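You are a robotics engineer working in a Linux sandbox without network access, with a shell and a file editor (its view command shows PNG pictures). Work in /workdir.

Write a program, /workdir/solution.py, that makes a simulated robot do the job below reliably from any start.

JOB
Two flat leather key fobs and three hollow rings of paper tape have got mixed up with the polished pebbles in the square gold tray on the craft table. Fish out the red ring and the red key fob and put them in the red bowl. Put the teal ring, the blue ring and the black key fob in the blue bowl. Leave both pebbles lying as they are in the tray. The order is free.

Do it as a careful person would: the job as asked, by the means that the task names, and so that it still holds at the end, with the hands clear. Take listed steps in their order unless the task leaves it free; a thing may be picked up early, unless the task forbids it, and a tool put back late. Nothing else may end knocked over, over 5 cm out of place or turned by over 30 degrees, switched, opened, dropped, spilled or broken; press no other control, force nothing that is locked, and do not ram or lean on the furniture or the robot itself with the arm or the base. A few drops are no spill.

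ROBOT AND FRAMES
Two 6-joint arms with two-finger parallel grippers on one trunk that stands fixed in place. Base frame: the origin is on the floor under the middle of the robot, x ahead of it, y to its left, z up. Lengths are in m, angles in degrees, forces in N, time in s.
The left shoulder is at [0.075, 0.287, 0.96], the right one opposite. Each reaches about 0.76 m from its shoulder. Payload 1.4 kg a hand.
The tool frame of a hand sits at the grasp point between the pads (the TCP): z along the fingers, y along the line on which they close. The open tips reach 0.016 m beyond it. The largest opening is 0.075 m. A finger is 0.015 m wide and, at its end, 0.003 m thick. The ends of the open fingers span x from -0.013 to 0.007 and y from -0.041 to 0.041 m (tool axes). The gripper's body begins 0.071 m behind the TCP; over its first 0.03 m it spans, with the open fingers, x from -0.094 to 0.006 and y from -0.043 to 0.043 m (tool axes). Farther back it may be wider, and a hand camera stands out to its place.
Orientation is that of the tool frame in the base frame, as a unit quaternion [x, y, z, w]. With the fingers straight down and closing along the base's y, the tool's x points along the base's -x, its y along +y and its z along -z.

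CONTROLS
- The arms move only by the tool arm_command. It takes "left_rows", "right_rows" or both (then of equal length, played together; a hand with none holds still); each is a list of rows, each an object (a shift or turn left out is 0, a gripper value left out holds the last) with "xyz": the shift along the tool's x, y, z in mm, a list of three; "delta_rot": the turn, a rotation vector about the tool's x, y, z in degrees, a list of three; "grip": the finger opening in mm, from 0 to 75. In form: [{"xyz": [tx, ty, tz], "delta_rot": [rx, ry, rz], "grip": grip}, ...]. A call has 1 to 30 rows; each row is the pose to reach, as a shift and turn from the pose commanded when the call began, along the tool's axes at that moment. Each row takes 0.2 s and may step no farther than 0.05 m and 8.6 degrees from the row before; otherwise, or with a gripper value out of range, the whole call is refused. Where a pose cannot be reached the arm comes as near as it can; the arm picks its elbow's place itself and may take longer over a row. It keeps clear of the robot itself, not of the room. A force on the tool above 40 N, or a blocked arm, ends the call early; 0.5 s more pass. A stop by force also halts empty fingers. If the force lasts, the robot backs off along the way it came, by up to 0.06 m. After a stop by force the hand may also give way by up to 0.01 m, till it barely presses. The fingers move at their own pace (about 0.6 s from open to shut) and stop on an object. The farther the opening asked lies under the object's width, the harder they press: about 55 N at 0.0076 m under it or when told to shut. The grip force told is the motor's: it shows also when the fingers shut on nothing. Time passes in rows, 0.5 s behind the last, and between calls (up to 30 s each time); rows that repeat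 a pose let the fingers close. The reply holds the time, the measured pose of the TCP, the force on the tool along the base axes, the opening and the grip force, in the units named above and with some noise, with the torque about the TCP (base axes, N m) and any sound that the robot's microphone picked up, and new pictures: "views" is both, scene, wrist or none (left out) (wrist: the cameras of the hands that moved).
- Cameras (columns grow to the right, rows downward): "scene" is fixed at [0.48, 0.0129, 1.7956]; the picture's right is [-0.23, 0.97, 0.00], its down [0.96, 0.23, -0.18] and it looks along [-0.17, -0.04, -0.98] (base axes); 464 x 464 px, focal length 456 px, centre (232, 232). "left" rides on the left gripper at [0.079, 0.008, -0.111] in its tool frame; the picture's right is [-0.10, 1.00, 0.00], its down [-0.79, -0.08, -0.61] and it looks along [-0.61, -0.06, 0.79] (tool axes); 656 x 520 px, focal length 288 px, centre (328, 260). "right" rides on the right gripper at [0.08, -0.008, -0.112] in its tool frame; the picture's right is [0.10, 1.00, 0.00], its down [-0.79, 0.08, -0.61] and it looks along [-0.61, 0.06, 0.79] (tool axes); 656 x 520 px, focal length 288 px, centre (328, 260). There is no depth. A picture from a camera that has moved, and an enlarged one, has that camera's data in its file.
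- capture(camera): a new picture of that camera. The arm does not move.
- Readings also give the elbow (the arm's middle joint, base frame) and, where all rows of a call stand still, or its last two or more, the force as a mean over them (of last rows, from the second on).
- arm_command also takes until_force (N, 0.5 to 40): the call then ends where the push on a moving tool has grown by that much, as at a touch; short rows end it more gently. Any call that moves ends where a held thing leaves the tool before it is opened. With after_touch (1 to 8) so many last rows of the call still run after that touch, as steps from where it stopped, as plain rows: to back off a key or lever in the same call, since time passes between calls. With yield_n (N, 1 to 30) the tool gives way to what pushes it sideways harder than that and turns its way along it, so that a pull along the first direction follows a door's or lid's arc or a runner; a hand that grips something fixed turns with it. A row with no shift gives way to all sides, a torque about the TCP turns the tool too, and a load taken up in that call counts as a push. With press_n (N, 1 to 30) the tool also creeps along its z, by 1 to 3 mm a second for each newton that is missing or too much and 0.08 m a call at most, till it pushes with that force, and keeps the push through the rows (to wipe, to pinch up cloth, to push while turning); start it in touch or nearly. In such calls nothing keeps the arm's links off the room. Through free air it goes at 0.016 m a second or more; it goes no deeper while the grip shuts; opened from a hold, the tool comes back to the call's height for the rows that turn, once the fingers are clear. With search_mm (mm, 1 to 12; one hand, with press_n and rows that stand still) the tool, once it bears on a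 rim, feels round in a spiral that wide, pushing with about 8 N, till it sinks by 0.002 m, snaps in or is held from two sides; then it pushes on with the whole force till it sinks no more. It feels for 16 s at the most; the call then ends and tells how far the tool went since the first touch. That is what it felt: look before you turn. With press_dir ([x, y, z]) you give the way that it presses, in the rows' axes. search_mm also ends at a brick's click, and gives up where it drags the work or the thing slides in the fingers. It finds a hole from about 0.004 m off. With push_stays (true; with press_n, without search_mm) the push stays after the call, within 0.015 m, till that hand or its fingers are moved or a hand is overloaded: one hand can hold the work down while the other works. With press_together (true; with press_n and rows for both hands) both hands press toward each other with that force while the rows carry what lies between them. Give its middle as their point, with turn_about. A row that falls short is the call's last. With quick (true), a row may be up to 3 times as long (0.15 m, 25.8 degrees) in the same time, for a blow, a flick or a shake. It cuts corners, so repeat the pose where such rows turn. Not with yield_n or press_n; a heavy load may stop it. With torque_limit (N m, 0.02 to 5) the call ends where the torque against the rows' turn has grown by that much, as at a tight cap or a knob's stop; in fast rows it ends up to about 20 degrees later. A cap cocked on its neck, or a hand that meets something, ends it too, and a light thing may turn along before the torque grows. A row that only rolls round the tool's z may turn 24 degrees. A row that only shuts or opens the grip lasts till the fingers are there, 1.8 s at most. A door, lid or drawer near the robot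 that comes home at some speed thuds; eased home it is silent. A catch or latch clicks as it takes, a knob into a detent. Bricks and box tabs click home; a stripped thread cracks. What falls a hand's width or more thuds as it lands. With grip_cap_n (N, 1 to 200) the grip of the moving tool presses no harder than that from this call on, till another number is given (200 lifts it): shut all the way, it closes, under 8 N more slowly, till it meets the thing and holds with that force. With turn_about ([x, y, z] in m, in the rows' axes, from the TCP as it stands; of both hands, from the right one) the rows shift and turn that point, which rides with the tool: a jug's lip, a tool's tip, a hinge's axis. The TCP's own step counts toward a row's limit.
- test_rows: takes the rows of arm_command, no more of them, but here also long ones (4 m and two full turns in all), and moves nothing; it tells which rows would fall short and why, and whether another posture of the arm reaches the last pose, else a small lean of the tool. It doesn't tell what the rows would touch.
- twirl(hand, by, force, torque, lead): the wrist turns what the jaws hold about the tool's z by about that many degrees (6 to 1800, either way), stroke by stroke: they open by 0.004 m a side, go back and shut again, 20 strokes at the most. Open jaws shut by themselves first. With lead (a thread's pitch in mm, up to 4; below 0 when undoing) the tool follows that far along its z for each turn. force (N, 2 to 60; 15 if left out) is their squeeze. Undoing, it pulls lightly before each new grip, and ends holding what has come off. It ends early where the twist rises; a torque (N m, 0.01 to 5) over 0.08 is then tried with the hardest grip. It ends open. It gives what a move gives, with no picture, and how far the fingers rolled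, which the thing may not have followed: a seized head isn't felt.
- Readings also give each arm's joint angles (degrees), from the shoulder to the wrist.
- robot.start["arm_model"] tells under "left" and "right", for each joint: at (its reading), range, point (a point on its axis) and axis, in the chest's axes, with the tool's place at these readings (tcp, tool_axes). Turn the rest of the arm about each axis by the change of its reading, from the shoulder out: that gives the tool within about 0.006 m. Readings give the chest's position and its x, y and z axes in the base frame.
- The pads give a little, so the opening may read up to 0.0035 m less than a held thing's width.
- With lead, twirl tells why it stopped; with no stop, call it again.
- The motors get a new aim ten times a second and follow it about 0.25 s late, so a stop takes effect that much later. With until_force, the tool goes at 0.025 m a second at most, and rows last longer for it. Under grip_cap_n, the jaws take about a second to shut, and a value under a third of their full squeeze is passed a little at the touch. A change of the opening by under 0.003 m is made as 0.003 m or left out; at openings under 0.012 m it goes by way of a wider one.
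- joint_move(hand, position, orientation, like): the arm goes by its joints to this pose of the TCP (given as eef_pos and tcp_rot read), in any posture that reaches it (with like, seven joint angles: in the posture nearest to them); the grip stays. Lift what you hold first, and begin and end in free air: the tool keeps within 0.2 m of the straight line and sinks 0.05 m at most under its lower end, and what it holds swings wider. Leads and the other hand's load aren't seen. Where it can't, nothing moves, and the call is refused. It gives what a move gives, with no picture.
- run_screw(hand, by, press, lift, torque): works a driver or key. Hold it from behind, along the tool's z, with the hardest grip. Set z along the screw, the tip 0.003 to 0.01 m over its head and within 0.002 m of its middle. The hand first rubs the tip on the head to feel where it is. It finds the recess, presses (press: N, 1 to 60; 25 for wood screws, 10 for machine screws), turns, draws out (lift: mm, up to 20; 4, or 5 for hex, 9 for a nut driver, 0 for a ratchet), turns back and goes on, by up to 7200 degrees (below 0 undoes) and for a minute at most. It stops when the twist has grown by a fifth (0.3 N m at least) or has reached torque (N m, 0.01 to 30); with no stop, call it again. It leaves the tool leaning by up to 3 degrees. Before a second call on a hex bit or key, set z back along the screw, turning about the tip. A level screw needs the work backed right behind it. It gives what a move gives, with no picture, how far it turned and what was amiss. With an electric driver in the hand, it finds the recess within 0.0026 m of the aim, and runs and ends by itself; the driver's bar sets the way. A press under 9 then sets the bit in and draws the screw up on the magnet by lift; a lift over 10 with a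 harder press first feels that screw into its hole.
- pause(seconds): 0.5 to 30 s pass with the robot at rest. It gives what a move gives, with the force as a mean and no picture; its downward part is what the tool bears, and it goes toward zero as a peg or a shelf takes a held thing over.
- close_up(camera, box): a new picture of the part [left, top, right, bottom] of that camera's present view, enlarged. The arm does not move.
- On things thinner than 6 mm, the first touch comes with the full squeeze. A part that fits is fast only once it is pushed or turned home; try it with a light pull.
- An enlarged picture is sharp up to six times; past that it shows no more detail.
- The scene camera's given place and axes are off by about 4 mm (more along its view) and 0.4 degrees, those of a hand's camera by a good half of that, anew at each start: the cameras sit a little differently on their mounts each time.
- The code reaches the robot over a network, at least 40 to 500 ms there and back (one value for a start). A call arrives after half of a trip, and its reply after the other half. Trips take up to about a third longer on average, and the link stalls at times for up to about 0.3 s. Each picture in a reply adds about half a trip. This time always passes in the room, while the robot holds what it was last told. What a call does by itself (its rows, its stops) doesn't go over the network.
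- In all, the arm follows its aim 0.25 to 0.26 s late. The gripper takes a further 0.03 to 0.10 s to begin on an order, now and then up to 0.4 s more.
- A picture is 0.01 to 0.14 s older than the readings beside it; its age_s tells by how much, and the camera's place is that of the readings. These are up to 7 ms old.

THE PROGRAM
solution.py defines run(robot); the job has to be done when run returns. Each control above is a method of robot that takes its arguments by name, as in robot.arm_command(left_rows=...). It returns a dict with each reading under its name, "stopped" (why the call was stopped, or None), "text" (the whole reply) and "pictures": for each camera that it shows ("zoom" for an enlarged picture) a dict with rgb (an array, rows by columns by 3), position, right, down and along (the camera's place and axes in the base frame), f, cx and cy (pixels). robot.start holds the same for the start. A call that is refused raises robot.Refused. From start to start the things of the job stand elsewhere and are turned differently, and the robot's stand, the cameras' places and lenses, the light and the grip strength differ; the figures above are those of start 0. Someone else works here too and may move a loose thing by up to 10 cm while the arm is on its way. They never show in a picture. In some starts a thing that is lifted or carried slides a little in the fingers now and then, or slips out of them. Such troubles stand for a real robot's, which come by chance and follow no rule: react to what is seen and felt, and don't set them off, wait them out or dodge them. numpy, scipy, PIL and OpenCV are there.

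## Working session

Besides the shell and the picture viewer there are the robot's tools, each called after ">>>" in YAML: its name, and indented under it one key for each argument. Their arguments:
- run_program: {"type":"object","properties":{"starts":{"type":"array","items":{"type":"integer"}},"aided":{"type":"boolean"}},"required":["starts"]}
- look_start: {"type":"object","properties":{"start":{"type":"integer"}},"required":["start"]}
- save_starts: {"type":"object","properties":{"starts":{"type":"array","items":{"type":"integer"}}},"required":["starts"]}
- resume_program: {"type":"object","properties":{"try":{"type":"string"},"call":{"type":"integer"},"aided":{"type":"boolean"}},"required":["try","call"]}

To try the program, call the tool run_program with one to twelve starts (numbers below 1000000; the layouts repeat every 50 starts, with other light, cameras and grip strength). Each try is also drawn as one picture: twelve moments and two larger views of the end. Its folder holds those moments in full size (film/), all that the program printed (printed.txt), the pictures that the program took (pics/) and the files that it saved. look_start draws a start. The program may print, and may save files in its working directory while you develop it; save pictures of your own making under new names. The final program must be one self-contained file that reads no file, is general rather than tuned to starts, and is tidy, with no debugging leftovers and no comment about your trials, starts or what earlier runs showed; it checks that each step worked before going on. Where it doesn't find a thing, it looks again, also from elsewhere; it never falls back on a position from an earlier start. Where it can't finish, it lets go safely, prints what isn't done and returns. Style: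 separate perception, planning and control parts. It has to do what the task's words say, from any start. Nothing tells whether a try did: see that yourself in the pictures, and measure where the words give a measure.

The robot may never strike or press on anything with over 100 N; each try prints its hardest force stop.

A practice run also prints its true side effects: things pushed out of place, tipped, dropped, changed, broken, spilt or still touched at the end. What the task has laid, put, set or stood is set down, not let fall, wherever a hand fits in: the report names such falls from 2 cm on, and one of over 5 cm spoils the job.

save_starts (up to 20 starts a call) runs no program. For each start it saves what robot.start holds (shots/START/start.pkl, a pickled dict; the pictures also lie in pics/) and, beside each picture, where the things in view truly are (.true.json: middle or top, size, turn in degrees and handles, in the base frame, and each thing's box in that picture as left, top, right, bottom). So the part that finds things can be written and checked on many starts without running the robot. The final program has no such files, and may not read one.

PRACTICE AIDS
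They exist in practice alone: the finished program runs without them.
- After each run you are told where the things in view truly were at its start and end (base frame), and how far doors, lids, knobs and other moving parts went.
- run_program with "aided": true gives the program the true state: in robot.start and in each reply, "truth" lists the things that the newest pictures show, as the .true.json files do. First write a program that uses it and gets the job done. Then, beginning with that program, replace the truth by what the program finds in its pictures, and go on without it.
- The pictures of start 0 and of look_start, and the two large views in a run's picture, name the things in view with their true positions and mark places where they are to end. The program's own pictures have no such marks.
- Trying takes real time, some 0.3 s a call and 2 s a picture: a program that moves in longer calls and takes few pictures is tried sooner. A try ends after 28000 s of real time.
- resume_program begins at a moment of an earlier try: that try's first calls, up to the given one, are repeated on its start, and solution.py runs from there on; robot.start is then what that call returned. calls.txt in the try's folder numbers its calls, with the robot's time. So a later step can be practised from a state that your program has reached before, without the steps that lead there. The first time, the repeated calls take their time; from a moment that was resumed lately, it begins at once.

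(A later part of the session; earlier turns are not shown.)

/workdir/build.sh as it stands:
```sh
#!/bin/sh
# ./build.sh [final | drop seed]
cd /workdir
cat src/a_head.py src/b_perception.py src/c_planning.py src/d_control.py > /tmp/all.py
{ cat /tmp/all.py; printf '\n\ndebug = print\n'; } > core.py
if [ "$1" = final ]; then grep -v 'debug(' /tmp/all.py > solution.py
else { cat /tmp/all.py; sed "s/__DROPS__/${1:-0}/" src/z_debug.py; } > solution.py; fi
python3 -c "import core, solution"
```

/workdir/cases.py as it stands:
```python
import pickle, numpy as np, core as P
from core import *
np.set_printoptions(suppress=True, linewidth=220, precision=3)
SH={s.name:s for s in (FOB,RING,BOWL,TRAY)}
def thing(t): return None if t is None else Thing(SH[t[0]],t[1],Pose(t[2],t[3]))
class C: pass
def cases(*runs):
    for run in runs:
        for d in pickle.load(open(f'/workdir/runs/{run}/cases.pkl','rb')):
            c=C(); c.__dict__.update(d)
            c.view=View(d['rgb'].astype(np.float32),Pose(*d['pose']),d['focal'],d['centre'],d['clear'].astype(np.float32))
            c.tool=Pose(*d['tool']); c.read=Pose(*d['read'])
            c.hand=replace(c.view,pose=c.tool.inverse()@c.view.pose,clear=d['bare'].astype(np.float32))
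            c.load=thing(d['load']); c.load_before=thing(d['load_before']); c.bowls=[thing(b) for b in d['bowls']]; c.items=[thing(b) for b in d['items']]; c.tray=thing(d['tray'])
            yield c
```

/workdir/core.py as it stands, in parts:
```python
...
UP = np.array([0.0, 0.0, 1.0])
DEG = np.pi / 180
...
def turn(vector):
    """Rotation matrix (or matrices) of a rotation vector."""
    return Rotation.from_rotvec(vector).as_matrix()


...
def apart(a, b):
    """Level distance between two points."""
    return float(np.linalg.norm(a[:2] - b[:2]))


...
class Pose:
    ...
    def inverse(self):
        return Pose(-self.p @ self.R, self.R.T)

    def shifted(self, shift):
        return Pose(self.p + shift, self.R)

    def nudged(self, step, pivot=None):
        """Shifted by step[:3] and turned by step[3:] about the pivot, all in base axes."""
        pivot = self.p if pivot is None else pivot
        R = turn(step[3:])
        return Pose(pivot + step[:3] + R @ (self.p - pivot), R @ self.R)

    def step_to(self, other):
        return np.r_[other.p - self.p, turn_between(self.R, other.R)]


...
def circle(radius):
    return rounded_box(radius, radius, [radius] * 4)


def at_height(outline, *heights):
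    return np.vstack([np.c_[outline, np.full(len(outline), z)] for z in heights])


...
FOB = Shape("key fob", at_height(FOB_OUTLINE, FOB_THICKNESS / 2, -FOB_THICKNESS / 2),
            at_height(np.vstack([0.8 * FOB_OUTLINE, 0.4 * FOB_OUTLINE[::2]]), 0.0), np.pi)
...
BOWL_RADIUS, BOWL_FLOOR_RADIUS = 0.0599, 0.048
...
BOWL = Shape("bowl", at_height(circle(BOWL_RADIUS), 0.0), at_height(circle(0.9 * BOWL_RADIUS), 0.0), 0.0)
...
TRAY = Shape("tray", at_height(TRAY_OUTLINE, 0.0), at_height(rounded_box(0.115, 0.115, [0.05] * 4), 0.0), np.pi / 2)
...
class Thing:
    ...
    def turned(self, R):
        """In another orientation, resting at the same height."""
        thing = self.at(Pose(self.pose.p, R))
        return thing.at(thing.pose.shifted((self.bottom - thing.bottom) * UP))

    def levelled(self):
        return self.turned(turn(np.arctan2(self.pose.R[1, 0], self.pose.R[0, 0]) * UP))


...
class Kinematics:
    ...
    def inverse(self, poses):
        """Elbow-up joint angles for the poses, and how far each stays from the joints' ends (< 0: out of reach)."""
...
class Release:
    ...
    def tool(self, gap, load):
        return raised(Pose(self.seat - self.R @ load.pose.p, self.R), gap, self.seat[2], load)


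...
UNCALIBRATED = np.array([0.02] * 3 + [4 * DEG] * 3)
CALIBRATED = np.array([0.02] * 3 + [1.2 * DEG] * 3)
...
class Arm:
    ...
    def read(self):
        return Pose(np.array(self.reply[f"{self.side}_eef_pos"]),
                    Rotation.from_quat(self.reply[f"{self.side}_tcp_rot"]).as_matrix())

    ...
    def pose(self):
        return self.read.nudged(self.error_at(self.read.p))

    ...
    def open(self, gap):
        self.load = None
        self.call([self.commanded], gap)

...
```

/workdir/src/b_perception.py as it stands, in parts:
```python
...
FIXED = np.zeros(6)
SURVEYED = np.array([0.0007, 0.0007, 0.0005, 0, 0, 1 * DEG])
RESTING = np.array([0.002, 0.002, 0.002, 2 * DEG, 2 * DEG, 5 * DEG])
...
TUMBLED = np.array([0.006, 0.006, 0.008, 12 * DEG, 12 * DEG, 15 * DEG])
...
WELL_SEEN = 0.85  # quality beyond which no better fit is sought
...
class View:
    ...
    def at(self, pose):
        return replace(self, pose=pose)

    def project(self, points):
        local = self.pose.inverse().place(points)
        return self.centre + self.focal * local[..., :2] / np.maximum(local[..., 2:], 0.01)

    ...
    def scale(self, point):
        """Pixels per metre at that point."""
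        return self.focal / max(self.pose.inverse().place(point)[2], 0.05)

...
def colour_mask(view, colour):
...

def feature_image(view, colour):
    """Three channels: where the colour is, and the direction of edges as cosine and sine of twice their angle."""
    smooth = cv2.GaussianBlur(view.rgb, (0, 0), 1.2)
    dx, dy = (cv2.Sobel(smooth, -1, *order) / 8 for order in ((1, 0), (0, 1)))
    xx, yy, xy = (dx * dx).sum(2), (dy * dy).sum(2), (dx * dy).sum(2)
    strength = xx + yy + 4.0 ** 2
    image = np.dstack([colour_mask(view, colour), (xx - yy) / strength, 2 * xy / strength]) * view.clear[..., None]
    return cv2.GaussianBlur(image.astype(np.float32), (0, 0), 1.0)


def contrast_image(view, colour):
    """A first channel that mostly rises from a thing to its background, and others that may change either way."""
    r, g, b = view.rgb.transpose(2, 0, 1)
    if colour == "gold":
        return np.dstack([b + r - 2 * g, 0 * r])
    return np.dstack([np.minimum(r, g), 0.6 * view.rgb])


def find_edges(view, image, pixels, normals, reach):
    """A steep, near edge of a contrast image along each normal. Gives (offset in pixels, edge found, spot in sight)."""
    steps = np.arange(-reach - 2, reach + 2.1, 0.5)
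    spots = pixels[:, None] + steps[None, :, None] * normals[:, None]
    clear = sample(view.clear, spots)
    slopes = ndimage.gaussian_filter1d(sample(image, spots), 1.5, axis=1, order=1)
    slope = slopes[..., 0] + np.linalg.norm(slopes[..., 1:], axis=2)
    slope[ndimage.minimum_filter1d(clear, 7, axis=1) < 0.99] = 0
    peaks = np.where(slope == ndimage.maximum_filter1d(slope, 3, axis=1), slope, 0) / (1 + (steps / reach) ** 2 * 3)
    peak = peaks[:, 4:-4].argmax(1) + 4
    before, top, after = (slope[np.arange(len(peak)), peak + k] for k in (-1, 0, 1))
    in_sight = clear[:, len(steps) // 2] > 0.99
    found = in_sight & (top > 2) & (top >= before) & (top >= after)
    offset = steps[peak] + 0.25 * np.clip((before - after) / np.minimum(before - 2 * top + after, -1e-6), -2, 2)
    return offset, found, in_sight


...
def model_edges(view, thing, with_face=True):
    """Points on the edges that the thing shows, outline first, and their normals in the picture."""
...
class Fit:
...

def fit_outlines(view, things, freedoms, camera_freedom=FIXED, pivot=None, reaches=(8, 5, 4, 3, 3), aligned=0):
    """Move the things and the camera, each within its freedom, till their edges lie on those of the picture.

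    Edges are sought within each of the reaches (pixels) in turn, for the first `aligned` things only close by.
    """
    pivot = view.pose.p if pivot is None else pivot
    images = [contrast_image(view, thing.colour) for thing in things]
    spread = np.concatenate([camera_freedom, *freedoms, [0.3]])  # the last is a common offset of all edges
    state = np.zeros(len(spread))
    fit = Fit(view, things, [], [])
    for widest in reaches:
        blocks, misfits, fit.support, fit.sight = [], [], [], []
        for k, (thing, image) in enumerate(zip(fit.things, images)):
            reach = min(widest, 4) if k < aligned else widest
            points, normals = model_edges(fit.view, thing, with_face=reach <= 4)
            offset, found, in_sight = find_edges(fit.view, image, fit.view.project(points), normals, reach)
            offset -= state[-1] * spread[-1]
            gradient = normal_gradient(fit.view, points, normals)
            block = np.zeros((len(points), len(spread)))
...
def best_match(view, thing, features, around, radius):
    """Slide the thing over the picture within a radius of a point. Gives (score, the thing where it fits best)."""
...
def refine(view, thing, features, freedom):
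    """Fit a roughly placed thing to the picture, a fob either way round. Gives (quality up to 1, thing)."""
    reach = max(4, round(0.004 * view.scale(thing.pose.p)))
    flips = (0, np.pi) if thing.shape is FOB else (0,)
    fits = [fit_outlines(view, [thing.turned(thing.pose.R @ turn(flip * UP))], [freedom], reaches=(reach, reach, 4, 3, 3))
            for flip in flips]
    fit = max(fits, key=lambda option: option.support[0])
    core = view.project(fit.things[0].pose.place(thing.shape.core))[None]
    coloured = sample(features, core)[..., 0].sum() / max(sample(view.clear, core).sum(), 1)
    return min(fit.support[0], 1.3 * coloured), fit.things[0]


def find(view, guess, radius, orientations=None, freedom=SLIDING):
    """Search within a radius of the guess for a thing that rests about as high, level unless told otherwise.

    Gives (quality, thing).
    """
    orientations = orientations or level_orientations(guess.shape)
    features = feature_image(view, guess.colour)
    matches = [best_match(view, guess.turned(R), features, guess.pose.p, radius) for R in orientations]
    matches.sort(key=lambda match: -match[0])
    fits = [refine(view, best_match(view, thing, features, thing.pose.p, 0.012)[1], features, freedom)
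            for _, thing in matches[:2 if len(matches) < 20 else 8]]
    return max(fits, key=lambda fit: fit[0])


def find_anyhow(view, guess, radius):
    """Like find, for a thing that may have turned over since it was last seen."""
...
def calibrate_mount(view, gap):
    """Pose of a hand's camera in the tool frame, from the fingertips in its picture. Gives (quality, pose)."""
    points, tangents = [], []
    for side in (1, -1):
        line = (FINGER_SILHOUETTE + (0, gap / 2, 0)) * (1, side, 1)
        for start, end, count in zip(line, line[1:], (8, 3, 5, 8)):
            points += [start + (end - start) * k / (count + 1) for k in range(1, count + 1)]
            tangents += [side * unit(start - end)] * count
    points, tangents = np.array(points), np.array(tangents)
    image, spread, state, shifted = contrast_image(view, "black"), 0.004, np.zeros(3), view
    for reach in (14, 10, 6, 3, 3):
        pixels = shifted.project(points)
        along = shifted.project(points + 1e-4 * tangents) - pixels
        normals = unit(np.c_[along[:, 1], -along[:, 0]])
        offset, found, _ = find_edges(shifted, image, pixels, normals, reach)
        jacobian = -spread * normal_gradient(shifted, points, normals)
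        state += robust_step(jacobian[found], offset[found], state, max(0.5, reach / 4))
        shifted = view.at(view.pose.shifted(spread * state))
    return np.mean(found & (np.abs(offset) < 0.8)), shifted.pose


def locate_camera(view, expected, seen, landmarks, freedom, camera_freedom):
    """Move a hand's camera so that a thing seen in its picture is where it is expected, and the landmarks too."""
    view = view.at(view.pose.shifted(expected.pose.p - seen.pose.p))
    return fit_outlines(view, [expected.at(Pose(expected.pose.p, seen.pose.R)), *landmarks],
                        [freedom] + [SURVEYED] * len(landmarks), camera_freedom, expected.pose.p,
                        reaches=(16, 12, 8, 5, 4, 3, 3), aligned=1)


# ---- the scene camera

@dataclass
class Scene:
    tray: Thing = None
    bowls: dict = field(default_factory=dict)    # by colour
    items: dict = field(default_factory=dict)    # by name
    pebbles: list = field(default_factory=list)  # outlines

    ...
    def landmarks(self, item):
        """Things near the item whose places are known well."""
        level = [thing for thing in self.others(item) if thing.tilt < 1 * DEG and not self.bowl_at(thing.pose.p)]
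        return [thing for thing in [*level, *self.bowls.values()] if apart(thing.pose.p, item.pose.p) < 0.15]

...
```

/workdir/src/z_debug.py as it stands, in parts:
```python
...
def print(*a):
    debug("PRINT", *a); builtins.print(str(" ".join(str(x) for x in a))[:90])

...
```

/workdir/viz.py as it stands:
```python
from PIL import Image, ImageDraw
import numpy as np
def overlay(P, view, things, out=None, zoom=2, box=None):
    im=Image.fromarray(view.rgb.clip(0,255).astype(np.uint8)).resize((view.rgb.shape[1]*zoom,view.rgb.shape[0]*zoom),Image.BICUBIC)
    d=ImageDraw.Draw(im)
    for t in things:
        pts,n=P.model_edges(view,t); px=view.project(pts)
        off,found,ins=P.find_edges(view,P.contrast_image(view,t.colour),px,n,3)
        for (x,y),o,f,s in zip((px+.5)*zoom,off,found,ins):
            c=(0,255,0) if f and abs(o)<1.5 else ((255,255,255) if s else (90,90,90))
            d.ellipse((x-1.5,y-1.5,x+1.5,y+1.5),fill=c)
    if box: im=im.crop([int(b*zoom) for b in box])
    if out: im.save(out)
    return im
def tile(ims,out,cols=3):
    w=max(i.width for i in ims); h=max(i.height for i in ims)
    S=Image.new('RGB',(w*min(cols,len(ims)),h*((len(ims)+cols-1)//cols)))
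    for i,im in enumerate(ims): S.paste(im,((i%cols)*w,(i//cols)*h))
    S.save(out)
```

View /workdir/view/a.png

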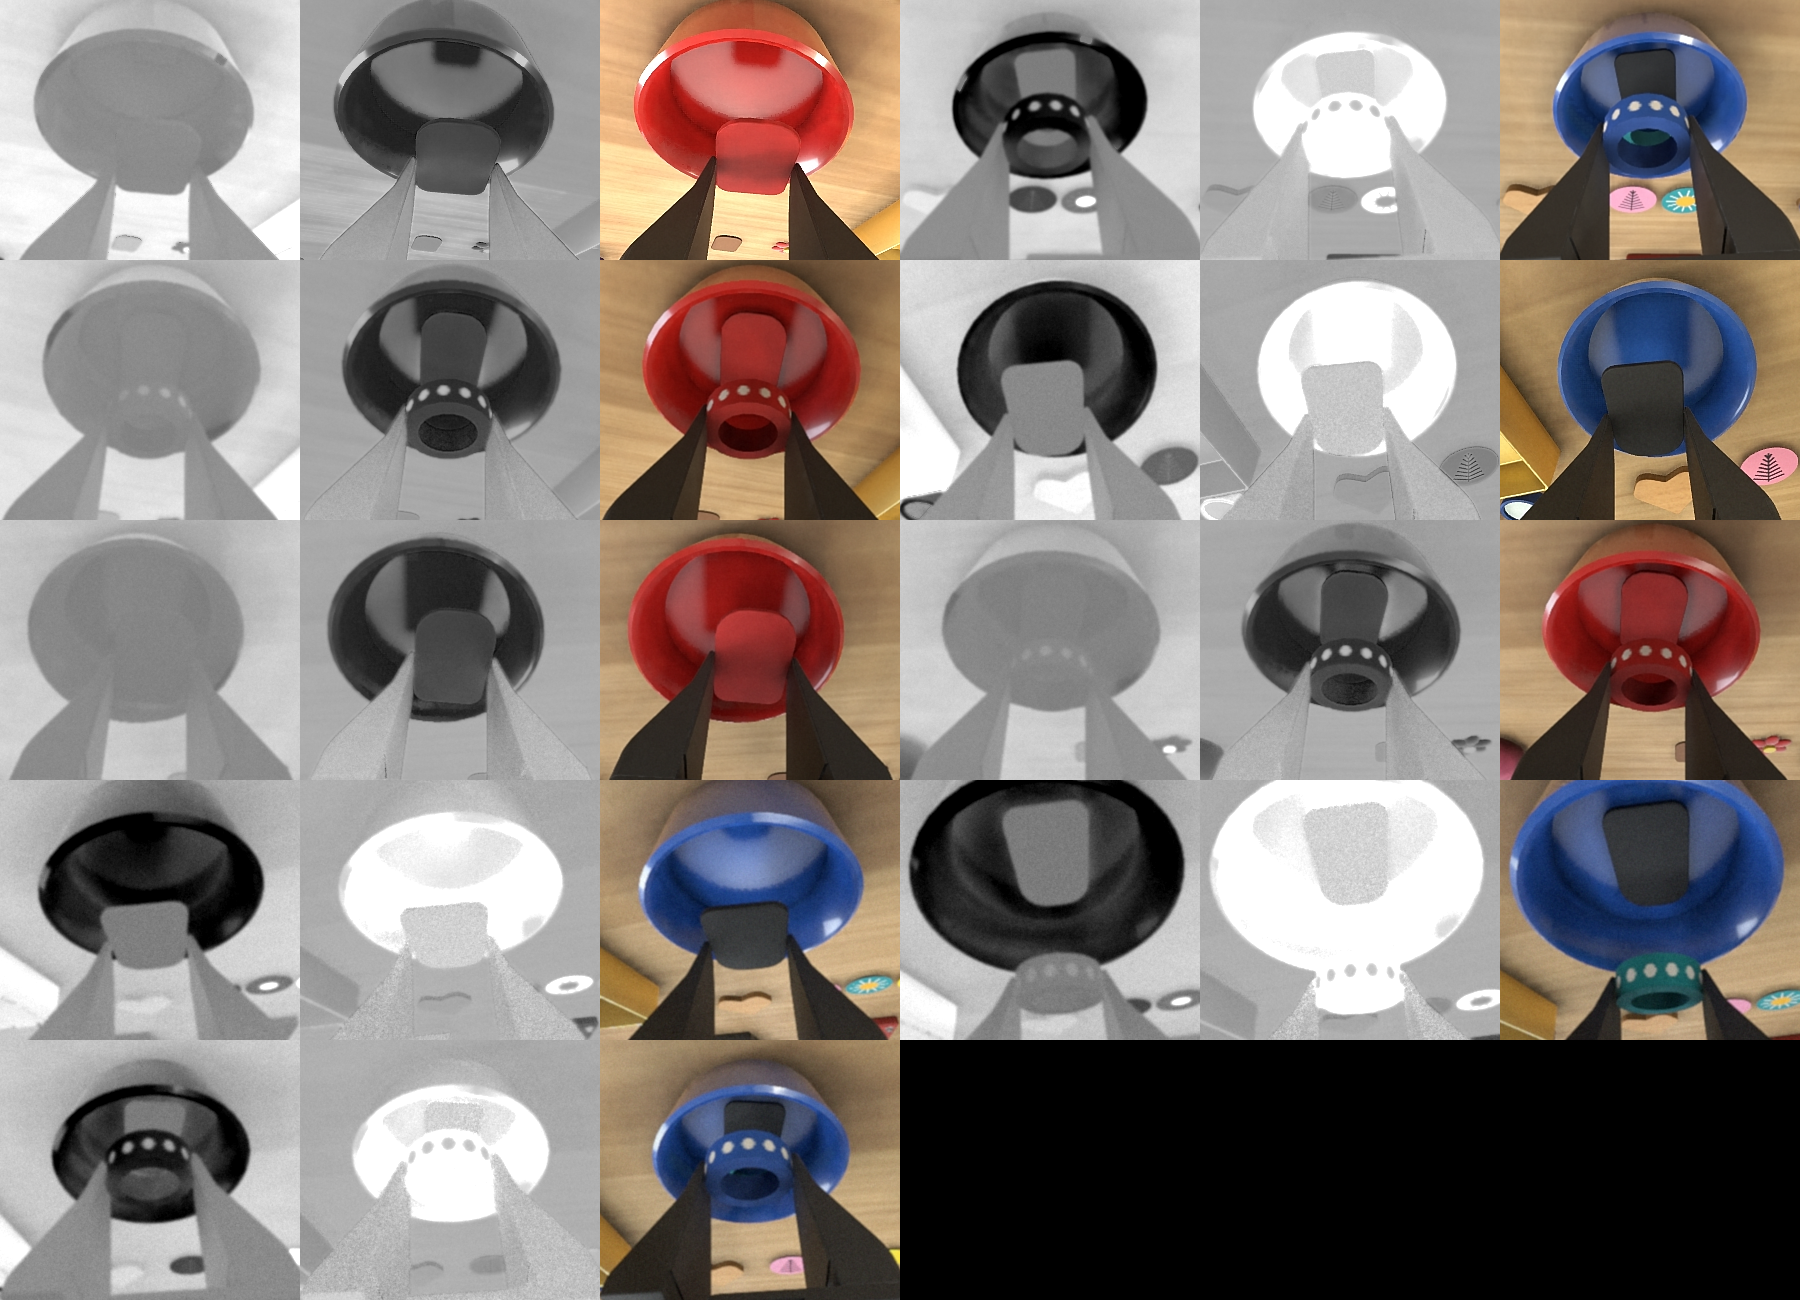

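```bash
cd /workdir && python3 - <<'EOF'
import re
p='src/b_perception.py'; s=open(p).read()
old=s[s.index('def feature_image'):s.index('def find_edges')]
new='''def contrast_image(view, shape):
    """A first channel that mostly rises from a thing to its background, and others that may change either way."""
    r, g, b = view.rgb.transpose(2, 0, 1)
    if shape is TRAY:
        return np.dstack([b + r - 2 * g, 0 * r])
    if shape is BOWL:  # the table and its mirror image in the glaze are yellower than the rim
        return np.dstack([2 * (g - b), 0 * r])
    return np.dstack([np.minimum(r, g), 0.6 * view.rgb])


def feature_image(view, thing):
    """Three channels: where the thing's colour is, and the direction of edges as cosine and sine of twice their angle."""
    smooth = cv2.GaussianBlur(contrast_image(view, thing.shape), (0, 0), 1.2)
    dx, dy = (cv2.Sobel(smooth, -1, *order) / 8 for order in ((1, 0), (0, 1)))
    xx, yy, xy = (dx * dx).sum(2), (dy * dy).sum(2), (dx * dy).sum(2)
    strength = xx + yy + 3.5 ** 2
    image = np.dstack([colour_mask(view, thing.colour), (xx - yy) / strength, 2 * xy / strength])
    return cv2.GaussianBlur((image * view.clear[..., None]).astype(np.float32), (0, 0), 1.0)


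'''
s=s.replace(old,new)
s=s.replace('contrast_image(view, thing.colour) for','contrast_image(view, thing.shape) for')
s=s.replace('feature_image(view, guess.colour)','feature_image(view, guess)')
s=s.replace('contrast_image(view, "black")','contrast_image(view, None)')
open(p,'w').write(s)
s=open('viz.py').read().replace('t.colour','t.shape'); open('viz.py','w').write(s)
EOF
./build.sh; cat > t10.py <<'EOF'
from cases import *; from viz import *
CS=[c for c in cases('005_start19','005_start0','005_start2') if c.load]
for h in (0,0.001,0.002,0.003,0.004):
    object.__setattr__(BOWL,'corners',at_height(circle(BOWL_RADIUS),0.0,-h))
    out=[];res=[];rot=[]
    for c in CS:
        bowl=min(c.bowls,key=lambda b:apart(b.pose.p,c.tool.p))
        q,seen=find(c.view,bowl,0.12)
        fit=locate_camera(c.view,bowl,seen,[],SURVEYED,CALIBRATED)
        pts,n=model_edges(fit.view,fit.things[0]); off,f,ins=find_edges(fit.view,contrast_image(fit.view,BOWL),fit.view.project(pts),n,3)
        out.append(q); res.append(np.median(np.abs(off[f]-np.median(off[f])))); st=c.view.pose.step_to(fit.view.pose); rot.append((st[3:]@c.tool.R[:,1])/DEG)
        if h==0.002: print(c.run,c.k,'%.2f'%q,((fit.view.pose@c.hand.pose.inverse()).p-c.read.p)*1e3, np.median(off[f]).round(2))
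    print(h,np.round(out,2),np.mean(res).round(3),np.mean(rot).round(2),np.std(rot).round(2))
EOF
python3 t10.py
```

```text
0 [0.94 0.91 0.98 1.   0.56 0.95 0.89 0.96 1.   0.98 1.   0.9  0.96 0.98 0.96 0.96] 0.147 -0.2 0.55
0.001 [0.94 0.89 1.   1.   0.58 0.95 0.89 0.96 1.   0.98 1.   0.94 0.98 0.98 0.96 0.96] 0.163 -0.65 0.56
005_start19 28 0.94 [ 4.126 -7.945 -2.859] 0.02
005_start19 68 0.91 [ 4.181 -7.889 -1.31 ] -0.01
005_start19 105 0.96 [-2.586 -7.12  -6.762] -0.05
005_start19 112 0.98 [-3.072 -7.51  -6.878] -0.04
005_start19 144 1.00 [ 2.328 -7.045 -8.224] -0.02
005_start19 179 0.95 [ 1.487 -6.88  -5.614] -0.06
005_start0 24 0.89 [-6.905 -4.692  0.644] -0.09
005_start0 53 0.96 [-7.043 -4.445 -0.349] -0.07
005_start0 93 1.00 [-6.725 -4.229  0.058] 0.02
005_start0 123 0.98 [-7.714 -3.342 -0.546] -0.03
005_start0 155 1.00 [-6.818 -4.167 -1.044] -0.0
005_start2 26 0.96 [-4.47  10.742 -1.634] 0.01
005_start2 51 0.96 [-5.392 10.784 -3.608] 0.01
005_start2 85 0.88 [-7.924  6.165  3.794] -0.08
005_start2 120 0.89 [-8.633  6.625  4.87 ] -0.06
005_start2 152 0.96 [-6.872  5.829  1.883] -0.03
0.002 [0.94 0.91 0.96 0.98 1.   0.95 0.89 0.96 1.   0.98 1.   0.96 0.96 0.88 0.89 0.96] 0.168 -0.99 0.49
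0.003 [0.9  0.89 0.96 0.91 0.96 0.86 0.89 0.87 1.   1.   1.   0.9  0.96 0.8  0.78 0.89] 0.214 -1.41 0.43
0.004 [0.77 0.83 0.87 0.89 0.58 0.88 0.85 0.78 1.   0.94 1.   0.84 0.85 0.71 0.71 0.85] 0.229 -1.86 0.46
```

```bash
cd /workdir && cat > t10.py <<'EOF'
from cases import *; from viz import *
CS=[c for c in cases('005_start19','005_start0','005_start2') if c.load]
c=[c for c in CS if c.k==144][0]
bowl=min(c.bowls,key=lambda b:apart(b.pose.p,c.tool.p))
F=feature_image(c.view,bowl)
s,t=best_match(c.view,bowl,F,bowl.pose.p,0.12); s2,t2=best_match(c.view,t,F,t.pose.p,0.012)
q,seen=find(c.view,bowl,0.12)
print(s,s2,q,t.pose.p-bowl.pose.p,seen.pose.p-bowl.pose.p)
tile([overlay(P,c.view,[x],box=(130,0,500,300)) for x in (t,t2,seen)],'view/a.png')
EOF
python3 t10.py
```

```text
1.0982954502105713 1.0815856456756592 0.5818181818181818 [0.001 0.001 0.   ] [-0.002 -0.001  0.001]
```

View /workdir/view/a.png

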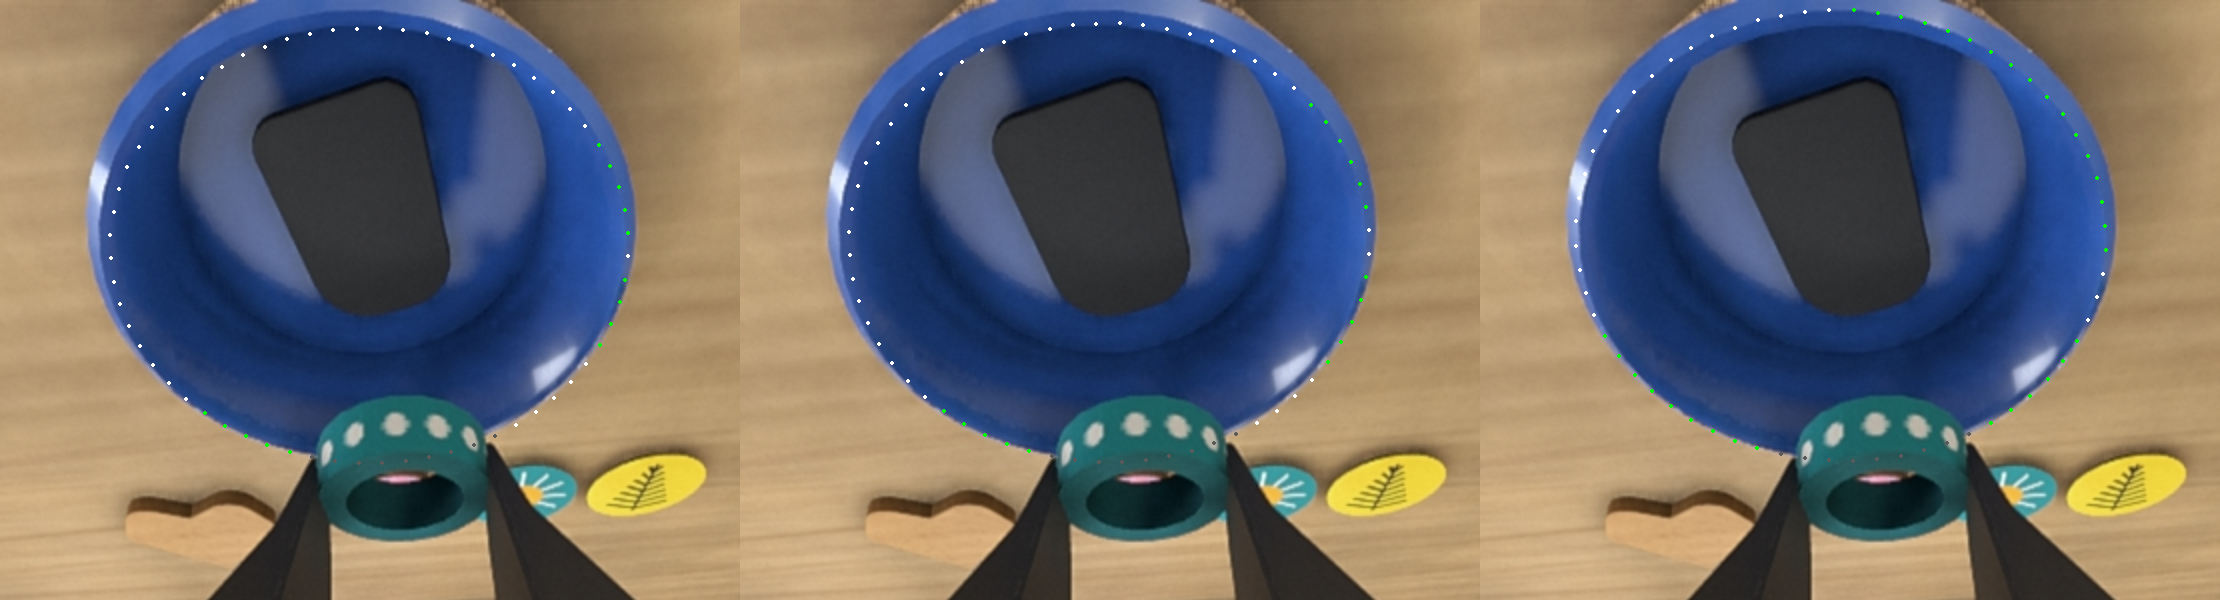

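```bash
cd /workdir && python3 - <<'EOF'
p='src/b_perception.py'; s=open(p).read()
s=s.replace('''    reach = max(4, round(0.004 * view.scale(thing.pose.p)))
    flips = (0, np.pi) if thing.shape is FOB else (0,)
    fits = [fit_outlines(view, [thing.turned(thing.pose.R @ turn(flip * UP))], [freedom], reaches=(reach, reach, 4, 3, 3))
            for flip in flips]
''','''    reach = max(4, round((0.012 if thing.shape is BOWL else 0.004) * view.scale(thing.pose.p)))
    reaches = (reach, reach, max(4, reach // 2), 4, 3, 3)
    flips = (0, np.pi) if thing.shape is FOB else (0,)
    fits = [fit_outlines(view, [thing.turned(thing.pose.R @ turn(flip * UP))], [freedom], reaches=reaches) for flip in flips]
''')
open(p,'w').write(s)
EOF
./build.sh; cat > t11.py <<'EOF'
# stress test: hand-camera sightings from perturbed beliefs
from cases import *; import sys
rng=np.random.default_rng(0)
what=sys.argv[1]; runs=sys.argv[2:]
for c in cases(*runs):
    if (c.load is None)!=(what=='item'): continue
    if c.load: t=min(c.bowls,key=lambda b:apart(b.pose.p,c.tool.p)); marks=[]
    else:
        t=min(c.items,key=lambda b:apart(b.pose.p,c.tool.p))
        sc=Scene(c.tray,{b.colour:b for b in c.bowls},{i.name:i for i in c.items}); marks=sc.landmarks(t)
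    qs=[];ps=[]
    for k in range(6):
        step=np.r_[rng.normal(size=3)*0.005,rng.normal(size=3)*(1.2 if c.load else 2.5)*DEG]*(k>0)
        v=c.view.at(c.view.pose.nudged(step,c.tool.p))
        q,seen=find(v,t,0.12) if c.load else find_anyhow(v,t,0.03)
        fit=locate_camera(v,t,seen,marks,SURVEYED if c.load else (RESTING if seen.tilt<DEG else TUMBLED),CALIBRATED if c.load else UNCALIBRATED)
        qs.append(q+(seen.tilt>DEG)*10); ps.append((fit.view.pose@c.hand.pose.inverse()).p-fit.things[0].pose.p)
    ps=np.array(ps); print(c.run,c.k,t.name,np.round(qs,2),(np.linalg.norm(ps-np.median(ps,0),axis=1)*1e3).round(1))
EOF
export OMP_NUM_THREADS=1; python3 t11.py bowl 005_start19 005_start0 005_start2 > /tmp/b.txt & python3 t11.py item 005_start19 005_start0 005_start2; wait; cat /tmp/b.txt
```

```text
005_start19 8 red key fob [ 1.    1.    1.   11.    1.    0.97] [0.  0.  0.  0.3 0.  0. ]
005_start19 13 red key fob [ 1.    0.89 11.    0.92  1.   11.  ] [0.  0.  0.1 0.  0.  0.1]
005_start19 45 red ring [0. 0. 0. 0. 0. 0.] [27.6  9.4 13.4 72.8 59.1 13.5]
005_start19 54 red ring [0.94 0.94 0.87 0.92 0.9  0.94] [0.2 0.1 0.1 0.3 0.2 0. ]
005_start19 57 red ring [ 0.85  0.86 10.84  0.85  0.82 10.85] [0.1 1.5 0.2 1.4 0.2 0.1]
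005_start19 86 black key fob [ 0.95 11.    0.89 11.   11.    1.  ] [ 0.2 14.5  0.2  0.2  0.2  0.2]
005_start19 92 black key fob [ 1.    0.89  0.91 11.    0.98  1.  ] [0.  1.9 0.  5.1 0.  0. ]
005_start19 130 teal ring [0.98 0.94 0.89 0.87 0.88 0.94] [0.2 0.1 0.1 0.1 0.5 0.1]
005_start19 133 teal ring [ 0.98  0.92 10.99  0.98  0.99  0.92] [0.  0.1 5.7 0.  0.  0.1]
005_start19 166 blue ring [ 0.95  0.94 10.97  0.97  0.87  0.93] [0.2 0.4 6.2 1.  1.5 0.7]
005_start19 169 blue ring [0.98 0.98 0.98 0.85 0.91 0.98] [0.1 0.4 0.2 0.5 0.4 0.1]
005_start0 8 red key fob [1. 1. 1. 1. 1. 1.] [ 0.   0.  18.9  0.   0.1  0. ]
005_start0 12 red key fob [1.   0.98 1.   1.   1.   1.  ] [0.  0.  0.  0.  0.1 0. ]
005_start0 39 red ring [ 0.94 10.95  0.95  0.95  0.91 10.95] [0.  0.8 0.1 0.  0.  0.1]
005_start0 42 red ring [ 0.97  0.95  0.97 10.99  0.98 10.97] [0.  0.4 0.  0.  0.  0. ]
005_start0 71 black key fob [1. 1. 1. 1. 1. 1.] [0.  0.  0.  0.1 0.  0.1]
005_start0 77 black key fob [1.   1.   1.   0.88 0.91 1.  ] [0.  0.  0.  0.  2.1 0. ]
005_start0 109 teal ring [0.98 0.97 0.87 0.96 0.98 0.89] [ 0.1 12.1 13.8  0.2  0.1  0.1]
005_start0 113 teal ring [ 0.98  0.98 10.99  0.98  0.88  0.94] [0.  0.  0.2 0.  0.  0.5]
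005_start0 142 blue ring [0.95 0.89 0.91 0.95 0.92 0.94] [0.4 0.8 1.1 0.5 0.6 0.6]
005_start0 145 blue ring [ 0.96  0.94  0.91  0.96  0.89 10.98] [0.3 0.2 0.6 0.5 0.3 3.5]
005_start2 8 red key fob [1.   1.   0.97 1.   1.   1.  ] [0.  0.  0.1 0.  0.  0.1]
005_start2 12 red key fob [1. 1. 1. 1. 1. 1.] [0. 0. 0. 0. 0. 0.]
005_start2 41 red ring [0.95 0.9  0.94 0.97 0.97 0.91] [ 0.   0.   0.   0.   0.  25.6]
005_start2 44 red ring [ 0.97  0.92  0.97  0.97 10.97  0.97] [0.  0.  0.  0.1 0.  0. ]
005_start2 71 black key fob [ 1.    0.91  0.98  1.   11.    0.91] [0.  2.3 0.  0.1 0.5 2.3]
005_start2 74 black key fob [ 0.92  0.89 10.91 10.91 10.91 10.91] [0.3 1.7 0.  0.  0.  0. ]
005_start2 105 teal ring [ 0.97 10.98  0.91  0.87  0.94  0.88] [ 0.1 23.4  0.1  0.1  3.6  0. ]
005_start2 109 teal ring [ 0.95  0.97  0.94 10.96  0.88 10.97] [1.4 0.3 0.2 0.4 0.2 3.4]
005_start2 138 blue ring [ 0.97  0.92 10.97 10.97  0.96 10.97] [ 3.4  3.  10.2  4.   3.3  7.2]
005_start2 141 blue ring [ 0.99 10.99 10.99  0.97  0.97  0.92] [0.4 2.6 3.4 0.3 0.1 0.8]
005_start19 28 red bowl [0.96 0.76 0.81 0.9  0.78 0.98] [0.  0.1 0.1 0.  0.1 0. ]
005_start19 68 red bowl [0.91 0.87 0.85 0.89 0.89 0.76] [0.  0.1 0.  0.1 0.  0.1]
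005_start19 105 blue bowl [1.   1.   0.83 1.   0.93 1.  ] [0.2 0.6 0.5 0.1 0.1 0.1]
005_start19 112 blue bowl [0.98 0.87 0.98 1.   0.87 0.91] [0.1 0.3 0.3 0.1 0.4 0.1]
005_start19 144 blue bowl [1.   1.   0.6  1.   1.   0.74] [0.2 0.4 0.1 0.8 0.1 0.2]
005_start19 179 blue bowl [0.98 0.93 0.85 0.9  0.83 0.98] [0.2 0.8 0.5 0.5 0.5 0.2]
005_start0 24 red bowl [0.89 0.96 0.85 0.74 0.83 0.89] [0.3 0.5 0.8 0.7 0.3 0.3]
005_start0 53 red bowl [0.96 0.87 0.87 0.83 0.83 0.87] [0.2 0.  0.1 0.  0.2 0.1]
005_start0 93 blue bowl [1.   0.98 0.78 1.   1.   0.98] [0.1 0.1 0.4 0.1 0.1 0.1]
005_start0 123 blue bowl [0.98 0.98 0.74 0.75 0.78 0.98] [0.  0.2 0.1 0.  0.2 0.3]
005_start0 155 blue bowl [1.   1.   1.   0.87 0.85 1.  ] [0.  0.1 0.4 0.1 0.3 0. ]
005_start2 26 red bowl [0.92 0.9  0.98 0.98 0.76 0.76] [0.1 0.4 0.4 0.1 0.2 0.2]
005_start2 51 red bowl [1.   0.87 0.96 0.98 0.89 0.89] [0.1 0.5 0.2 0.1 0.2 0. ]
005_start2 85 blue bowl [1.   0.69 0.9  0.9  0.78 0.82] [0.1 7.3 0.1 0.1 0.2 0.1]
005_start2 120 blue bowl [0.96 0.8  0.96 0.65 0.96 0.8 ] [0.1 0.2 0.1 0.3 0.8 0.5]
005_start2 152 blue bowl [0.96 0.98 0.94 0.94 0.88 0.9 ] [0.1 0.2 0.8 1.2 0.1 0.9]
```

```bash
cd /workdir && python3 - <<'EOF'
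p='src/b_perception.py'; s=open(p).read()
old=s[s.index('def locate_camera'):s.index('# ---- the scene camera')]
new='''def locate_camera(view, expected, seen, landmarks, freedom, camera_freedom):
    """Move a hand's camera so that a thing seen in its picture is where it is expected, and the landmarks too."""
    pivot, shift = expected.pose.p, expected.pose.p - seen.pose.p
    view, things = view.at(view.pose.shifted(shift)), [seen.at(seen.pose.shifted(shift)), *landmarks]
    if freedom is RESTING:
        things[0] = things[0].levelled().at(Pose(pivot, things[0].levelled().pose.R))
    fits = []
    for guess in np.vstack([np.zeros(3), np.eye(3), -np.eye(3)]):
        fits.append(fit_outlines(view, things, [freedom] + [SURVEYED] * len(landmarks), camera_freedom, pivot,
                                 reaches=(16, 12, 8, 5, 4, 3, 3), aligned=1, first_guess=np.r_[0, 0, 0, guess]))
        if all(support > WELL_SEEN or sight < 0.5 for support, sight in zip(fits[-1].support, fits[-1].sight)):
            break
    return max(fits, key=lambda fit: 2 * fit.support[0] + sum(fit.support[1:]))


'''
s=s.replace(old,new)
s=s.replace('''def fit_outlines(view, things, freedoms, camera_freedom=FIXED, pivot=None, reaches=(8, 5, 4, 3, 3), aligned=0):
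    """Move the things and the camera, each within its freedom, till their edges lie on those of the picture.

    Edges are sought within each of the reaches (pixels) in turn, for the first `aligned` things only close by.
    """''','''def fit_outlines(view, things, freedoms, camera_freedom=FIXED, pivot=None, reaches=(8, 5, 4, 3, 3), aligned=0,
                 first_guess=FIXED):
    """Move the things and the camera, each within its freedom, till their edges lie on those of the picture.

    Edges are sought within each of the reaches (pixels) in turn, for the first `aligned` things only close by.
    The camera starts from the first guess, which counts in units of its freedom.
    """''')
s=s.replace('''    state = np.zeros(len(spread))
    fit = Fit(view, things, [], [])
''','''    state = np.r_[first_guess, np.zeros(len(spread) - 6)]
    fit = Fit(view.at(view.pose.nudged(first_guess * camera_freedom, pivot)), things, [], [])
''')
open(p,'w').write(s)
EOF
./build.sh; sed -i 's/RESTING if seen.tilt<DEG/RESTING if seen.tilt<12*DEG/' t11.py
export OMP_NUM_THREADS=1; python3 t11.py bowl 005_start19 005_start0 005_start2 > /tmp/b.txt & python3 t11.py item 005_start19 005_start0 005_start2; wait; cat /tmp/b.txt | cut -c1-100
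```

```text
005_start19 8 red key fob [ 1.    1.    1.   11.    1.    0.97] [0. 0. 0. 0. 0. 0.]
005_start19 13 red key fob [ 1.    0.89 11.    0.92  1.   11.  ] [0.  0.1 0.  0.  0.  0. ]
005_start19 45 red ring [0. 0. 0. 0. 0. 0.] [29.9 14.4  7.7 65.5 52.6 34.9]
005_start19 54 red ring [0.94 0.94 0.87 0.92 0.9  0.94] [0.2 0.1 0.1 0.3 0.2 0. ]
005_start19 57 red ring [ 0.85  0.86 10.84  0.85  0.82 10.85] [0.  1.6 0.1 0.  0.2 0.2]
005_start19 86 black key fob [ 0.95 11.    0.89 11.   11.    1.  ] [0.  0.  0.1 0.1 0.  0. ]
005_start19 92 black key fob [ 1.    0.89  0.91 11.    0.98  1.  ] [0.  1.9 0.  4.9 0.  0. ]
005_start19 130 teal ring [0.98 0.94 0.89 0.87 0.88 0.94] [0.2 0.1 0.1 0.1 0.5 0.1]
005_start19 133 teal ring [ 0.98  0.92 10.99  0.98  0.99  0.92] [0.  0.1 0.1 0.  0.  0.1]
005_start19 166 blue ring [ 0.95  0.94 10.97  0.97  0.87  0.93] [0.2 0.4 1.4 1.  1.5 0.7]
005_start19 169 blue ring [0.98 0.98 0.98 0.85 0.91 0.98] [0.1 0.4 0.2 0.5 0.4 0.1]
005_start0 8 red key fob [1. 1. 1. 1. 1. 1.] [0.  0.  0.  0.  0.1 0. ]
005_start0 12 red key fob [1.   0.98 1.   1.   1.   1.  ] [0. 0. 0. 0. 0. 0.]
005_start0 39 red ring [ 0.94 10.95  0.95  0.95  0.91 10.95] [0.  0.1 0.1 0.  0.  0.1]
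005_start0 42 red ring [ 0.97  0.95  0.97 10.99  0.98 10.97] [0. 0. 0. 0. 0. 0.]
005_start0 71 black key fob [1. 1. 1. 1. 1. 1.] [0.  0.  0.  0.1 0.  0.1]
005_start0 77 black key fob [1.   1.   1.   0.88 0.91 1.  ] [0.  0.  0.  0.  2.1 0. ]
005_start0 109 teal ring [0.98 0.97 0.87 0.96 0.98 0.89] [0.  0.  0.  0.1 0.  0.1]
005_start0 113 teal ring [ 0.98  0.98 10.99  0.98  0.88  0.94] [0. 0. 0. 0. 0. 4.]
005_start0 142 blue ring [0.95 0.89 0.91 0.95 0.92 0.94] [0.4 0.8 1.1 0.5 0.6 0.6]
005_start0 145 blue ring [ 0.96  0.94  0.91  0.96  0.89 10.98] [0.3 0.2 0.6 0.5 0.3 0.4]
005_start2 8 red key fob [1.   1.   0.97 1.   1.   1.  ] [0.  0.  0.1 0.  0.  0.1]
005_start2 12 red key fob [1. 1. 1. 1. 1. 1.] [0. 0. 0. 0. 0. 0.]
005_start2 41 red ring [0.95 0.9  0.94 0.97 0.97 0.91] [0.  0.  0.  0.  0.  0.1]
005_start2 44 red ring [ 0.97  0.92  0.97  0.97 10.97  0.97] [0. 0. 0. 0. 0. 0.]
005_start2 71 black key fob [ 1.    0.91  0.98  1.   11.    0.91] [0.  2.3 0.  0.1 0.1 2.3]
005_start2 74 black key fob [ 0.92  0.89 10.91 10.91 10.91 10.91] [0. 2. 0. 0. 0. 0.]
005_start2 105 teal ring [ 0.97 10.98  0.91  0.87  0.94  0.88] [0.  0.1 0.1 0.1 0.1 0. ]
005_start2 109 teal ring [ 0.95  0.97  0.94 10.96  0.88 10.97] [0.2 0.  0.  0.2 0.  0.2]
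005_start2 138 blue ring [ 0.97  0.92 10.97 10.97  0.96 10.97] [0.8 0.5 1.5 0.6 0.7 1.4]
005_start2 141 blue ring [ 0.99 10.99 10.99  0.97  0.97  0.92] [0.4 0.4 0.7 0.3 0.1 0.8]
005_start19 28 red bowl [0.96 0.76 0.81 0.9  0.78 0.98] [0.  0.1 0.1 0.  0.1 0. ]
005_start19 68 red bowl [0.91 0.87 0.85 0.89 0.89 0.76] [0.  0.1 0.  0.1 0.  0.1]
005_start19 105 blue bowl [1.   1.   0.83 1.   0.93 1.  ] [0.2 0.6 0.5 0.1 0.1 0.1]
005_start19 112 blue bowl [0.98 0.87 0.98 1.   0.87 0.91] [0.1 0.3 0.3 0.1 0.4 0.1]
005_start19 144 blue bowl [1.   1.   0.6  1.   1.   0.74] [0.2 0.4 0.1 0.8 0.1 0.2]
005_start19 179 blue bowl [0.98 0.93 0.85 0.9  0.83 0.98] [0.2 0.8 0.5 0.5 0.5 0.2]
005_start0 24 red bowl [0.89 0.96 0.85 0.74 0.83 0.89] [0.3 0.5 0.8 0.7 0.3 0.3]
005_start0 53 red bowl [0.96 0.87 0.87 0.83 0.83 0.87] [0.2 0.  0.1 0.  0.2 0.1]
005_start0 93 blue bowl [1.   0.98 0.78 1.   1.   0.98] [0.1 0.1 0.4 0.1 0.1 0.1]
005_start0 123 blue bowl [0.98 0.98 0.74 0.75 0.78 0.98] [0.  0.2 0.1 0.  0.2 0.3]
005_start0 155 blue bowl [1.   1.   1.   0.87 0.85 1.  ] [0.  0.1 0.4 0.1 0.3 0. ]
005_start2 26 red bowl [0.92 0.9  0.98 0.98 0.76 0.76] [0.1 0.4 0.4 0.1 0.2 0.2]
005_start2 51 red bowl [1.   0.87 0.96 0.98 0.89 0.89] [0.1 0.5 0.2 0.1 0.2 0. ]
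005_start2 85 blue bowl [1.   0.69 0.9  0.9  0.78 0.82] [0.  0.1 0.1 0.1 0.2 0.1]
005_start2 120 blue bowl [0.96 0.8  0.96 0.65 0.96 0.8 ] [0.1 0.2 0.1 0.3 0.8 0.5]
005_start2 152 blue bowl [0.96 0.98 0.94 0.94 0.88 0.9 ] [0.1 0.2 0.8 1.2 0.1 0.9]
```

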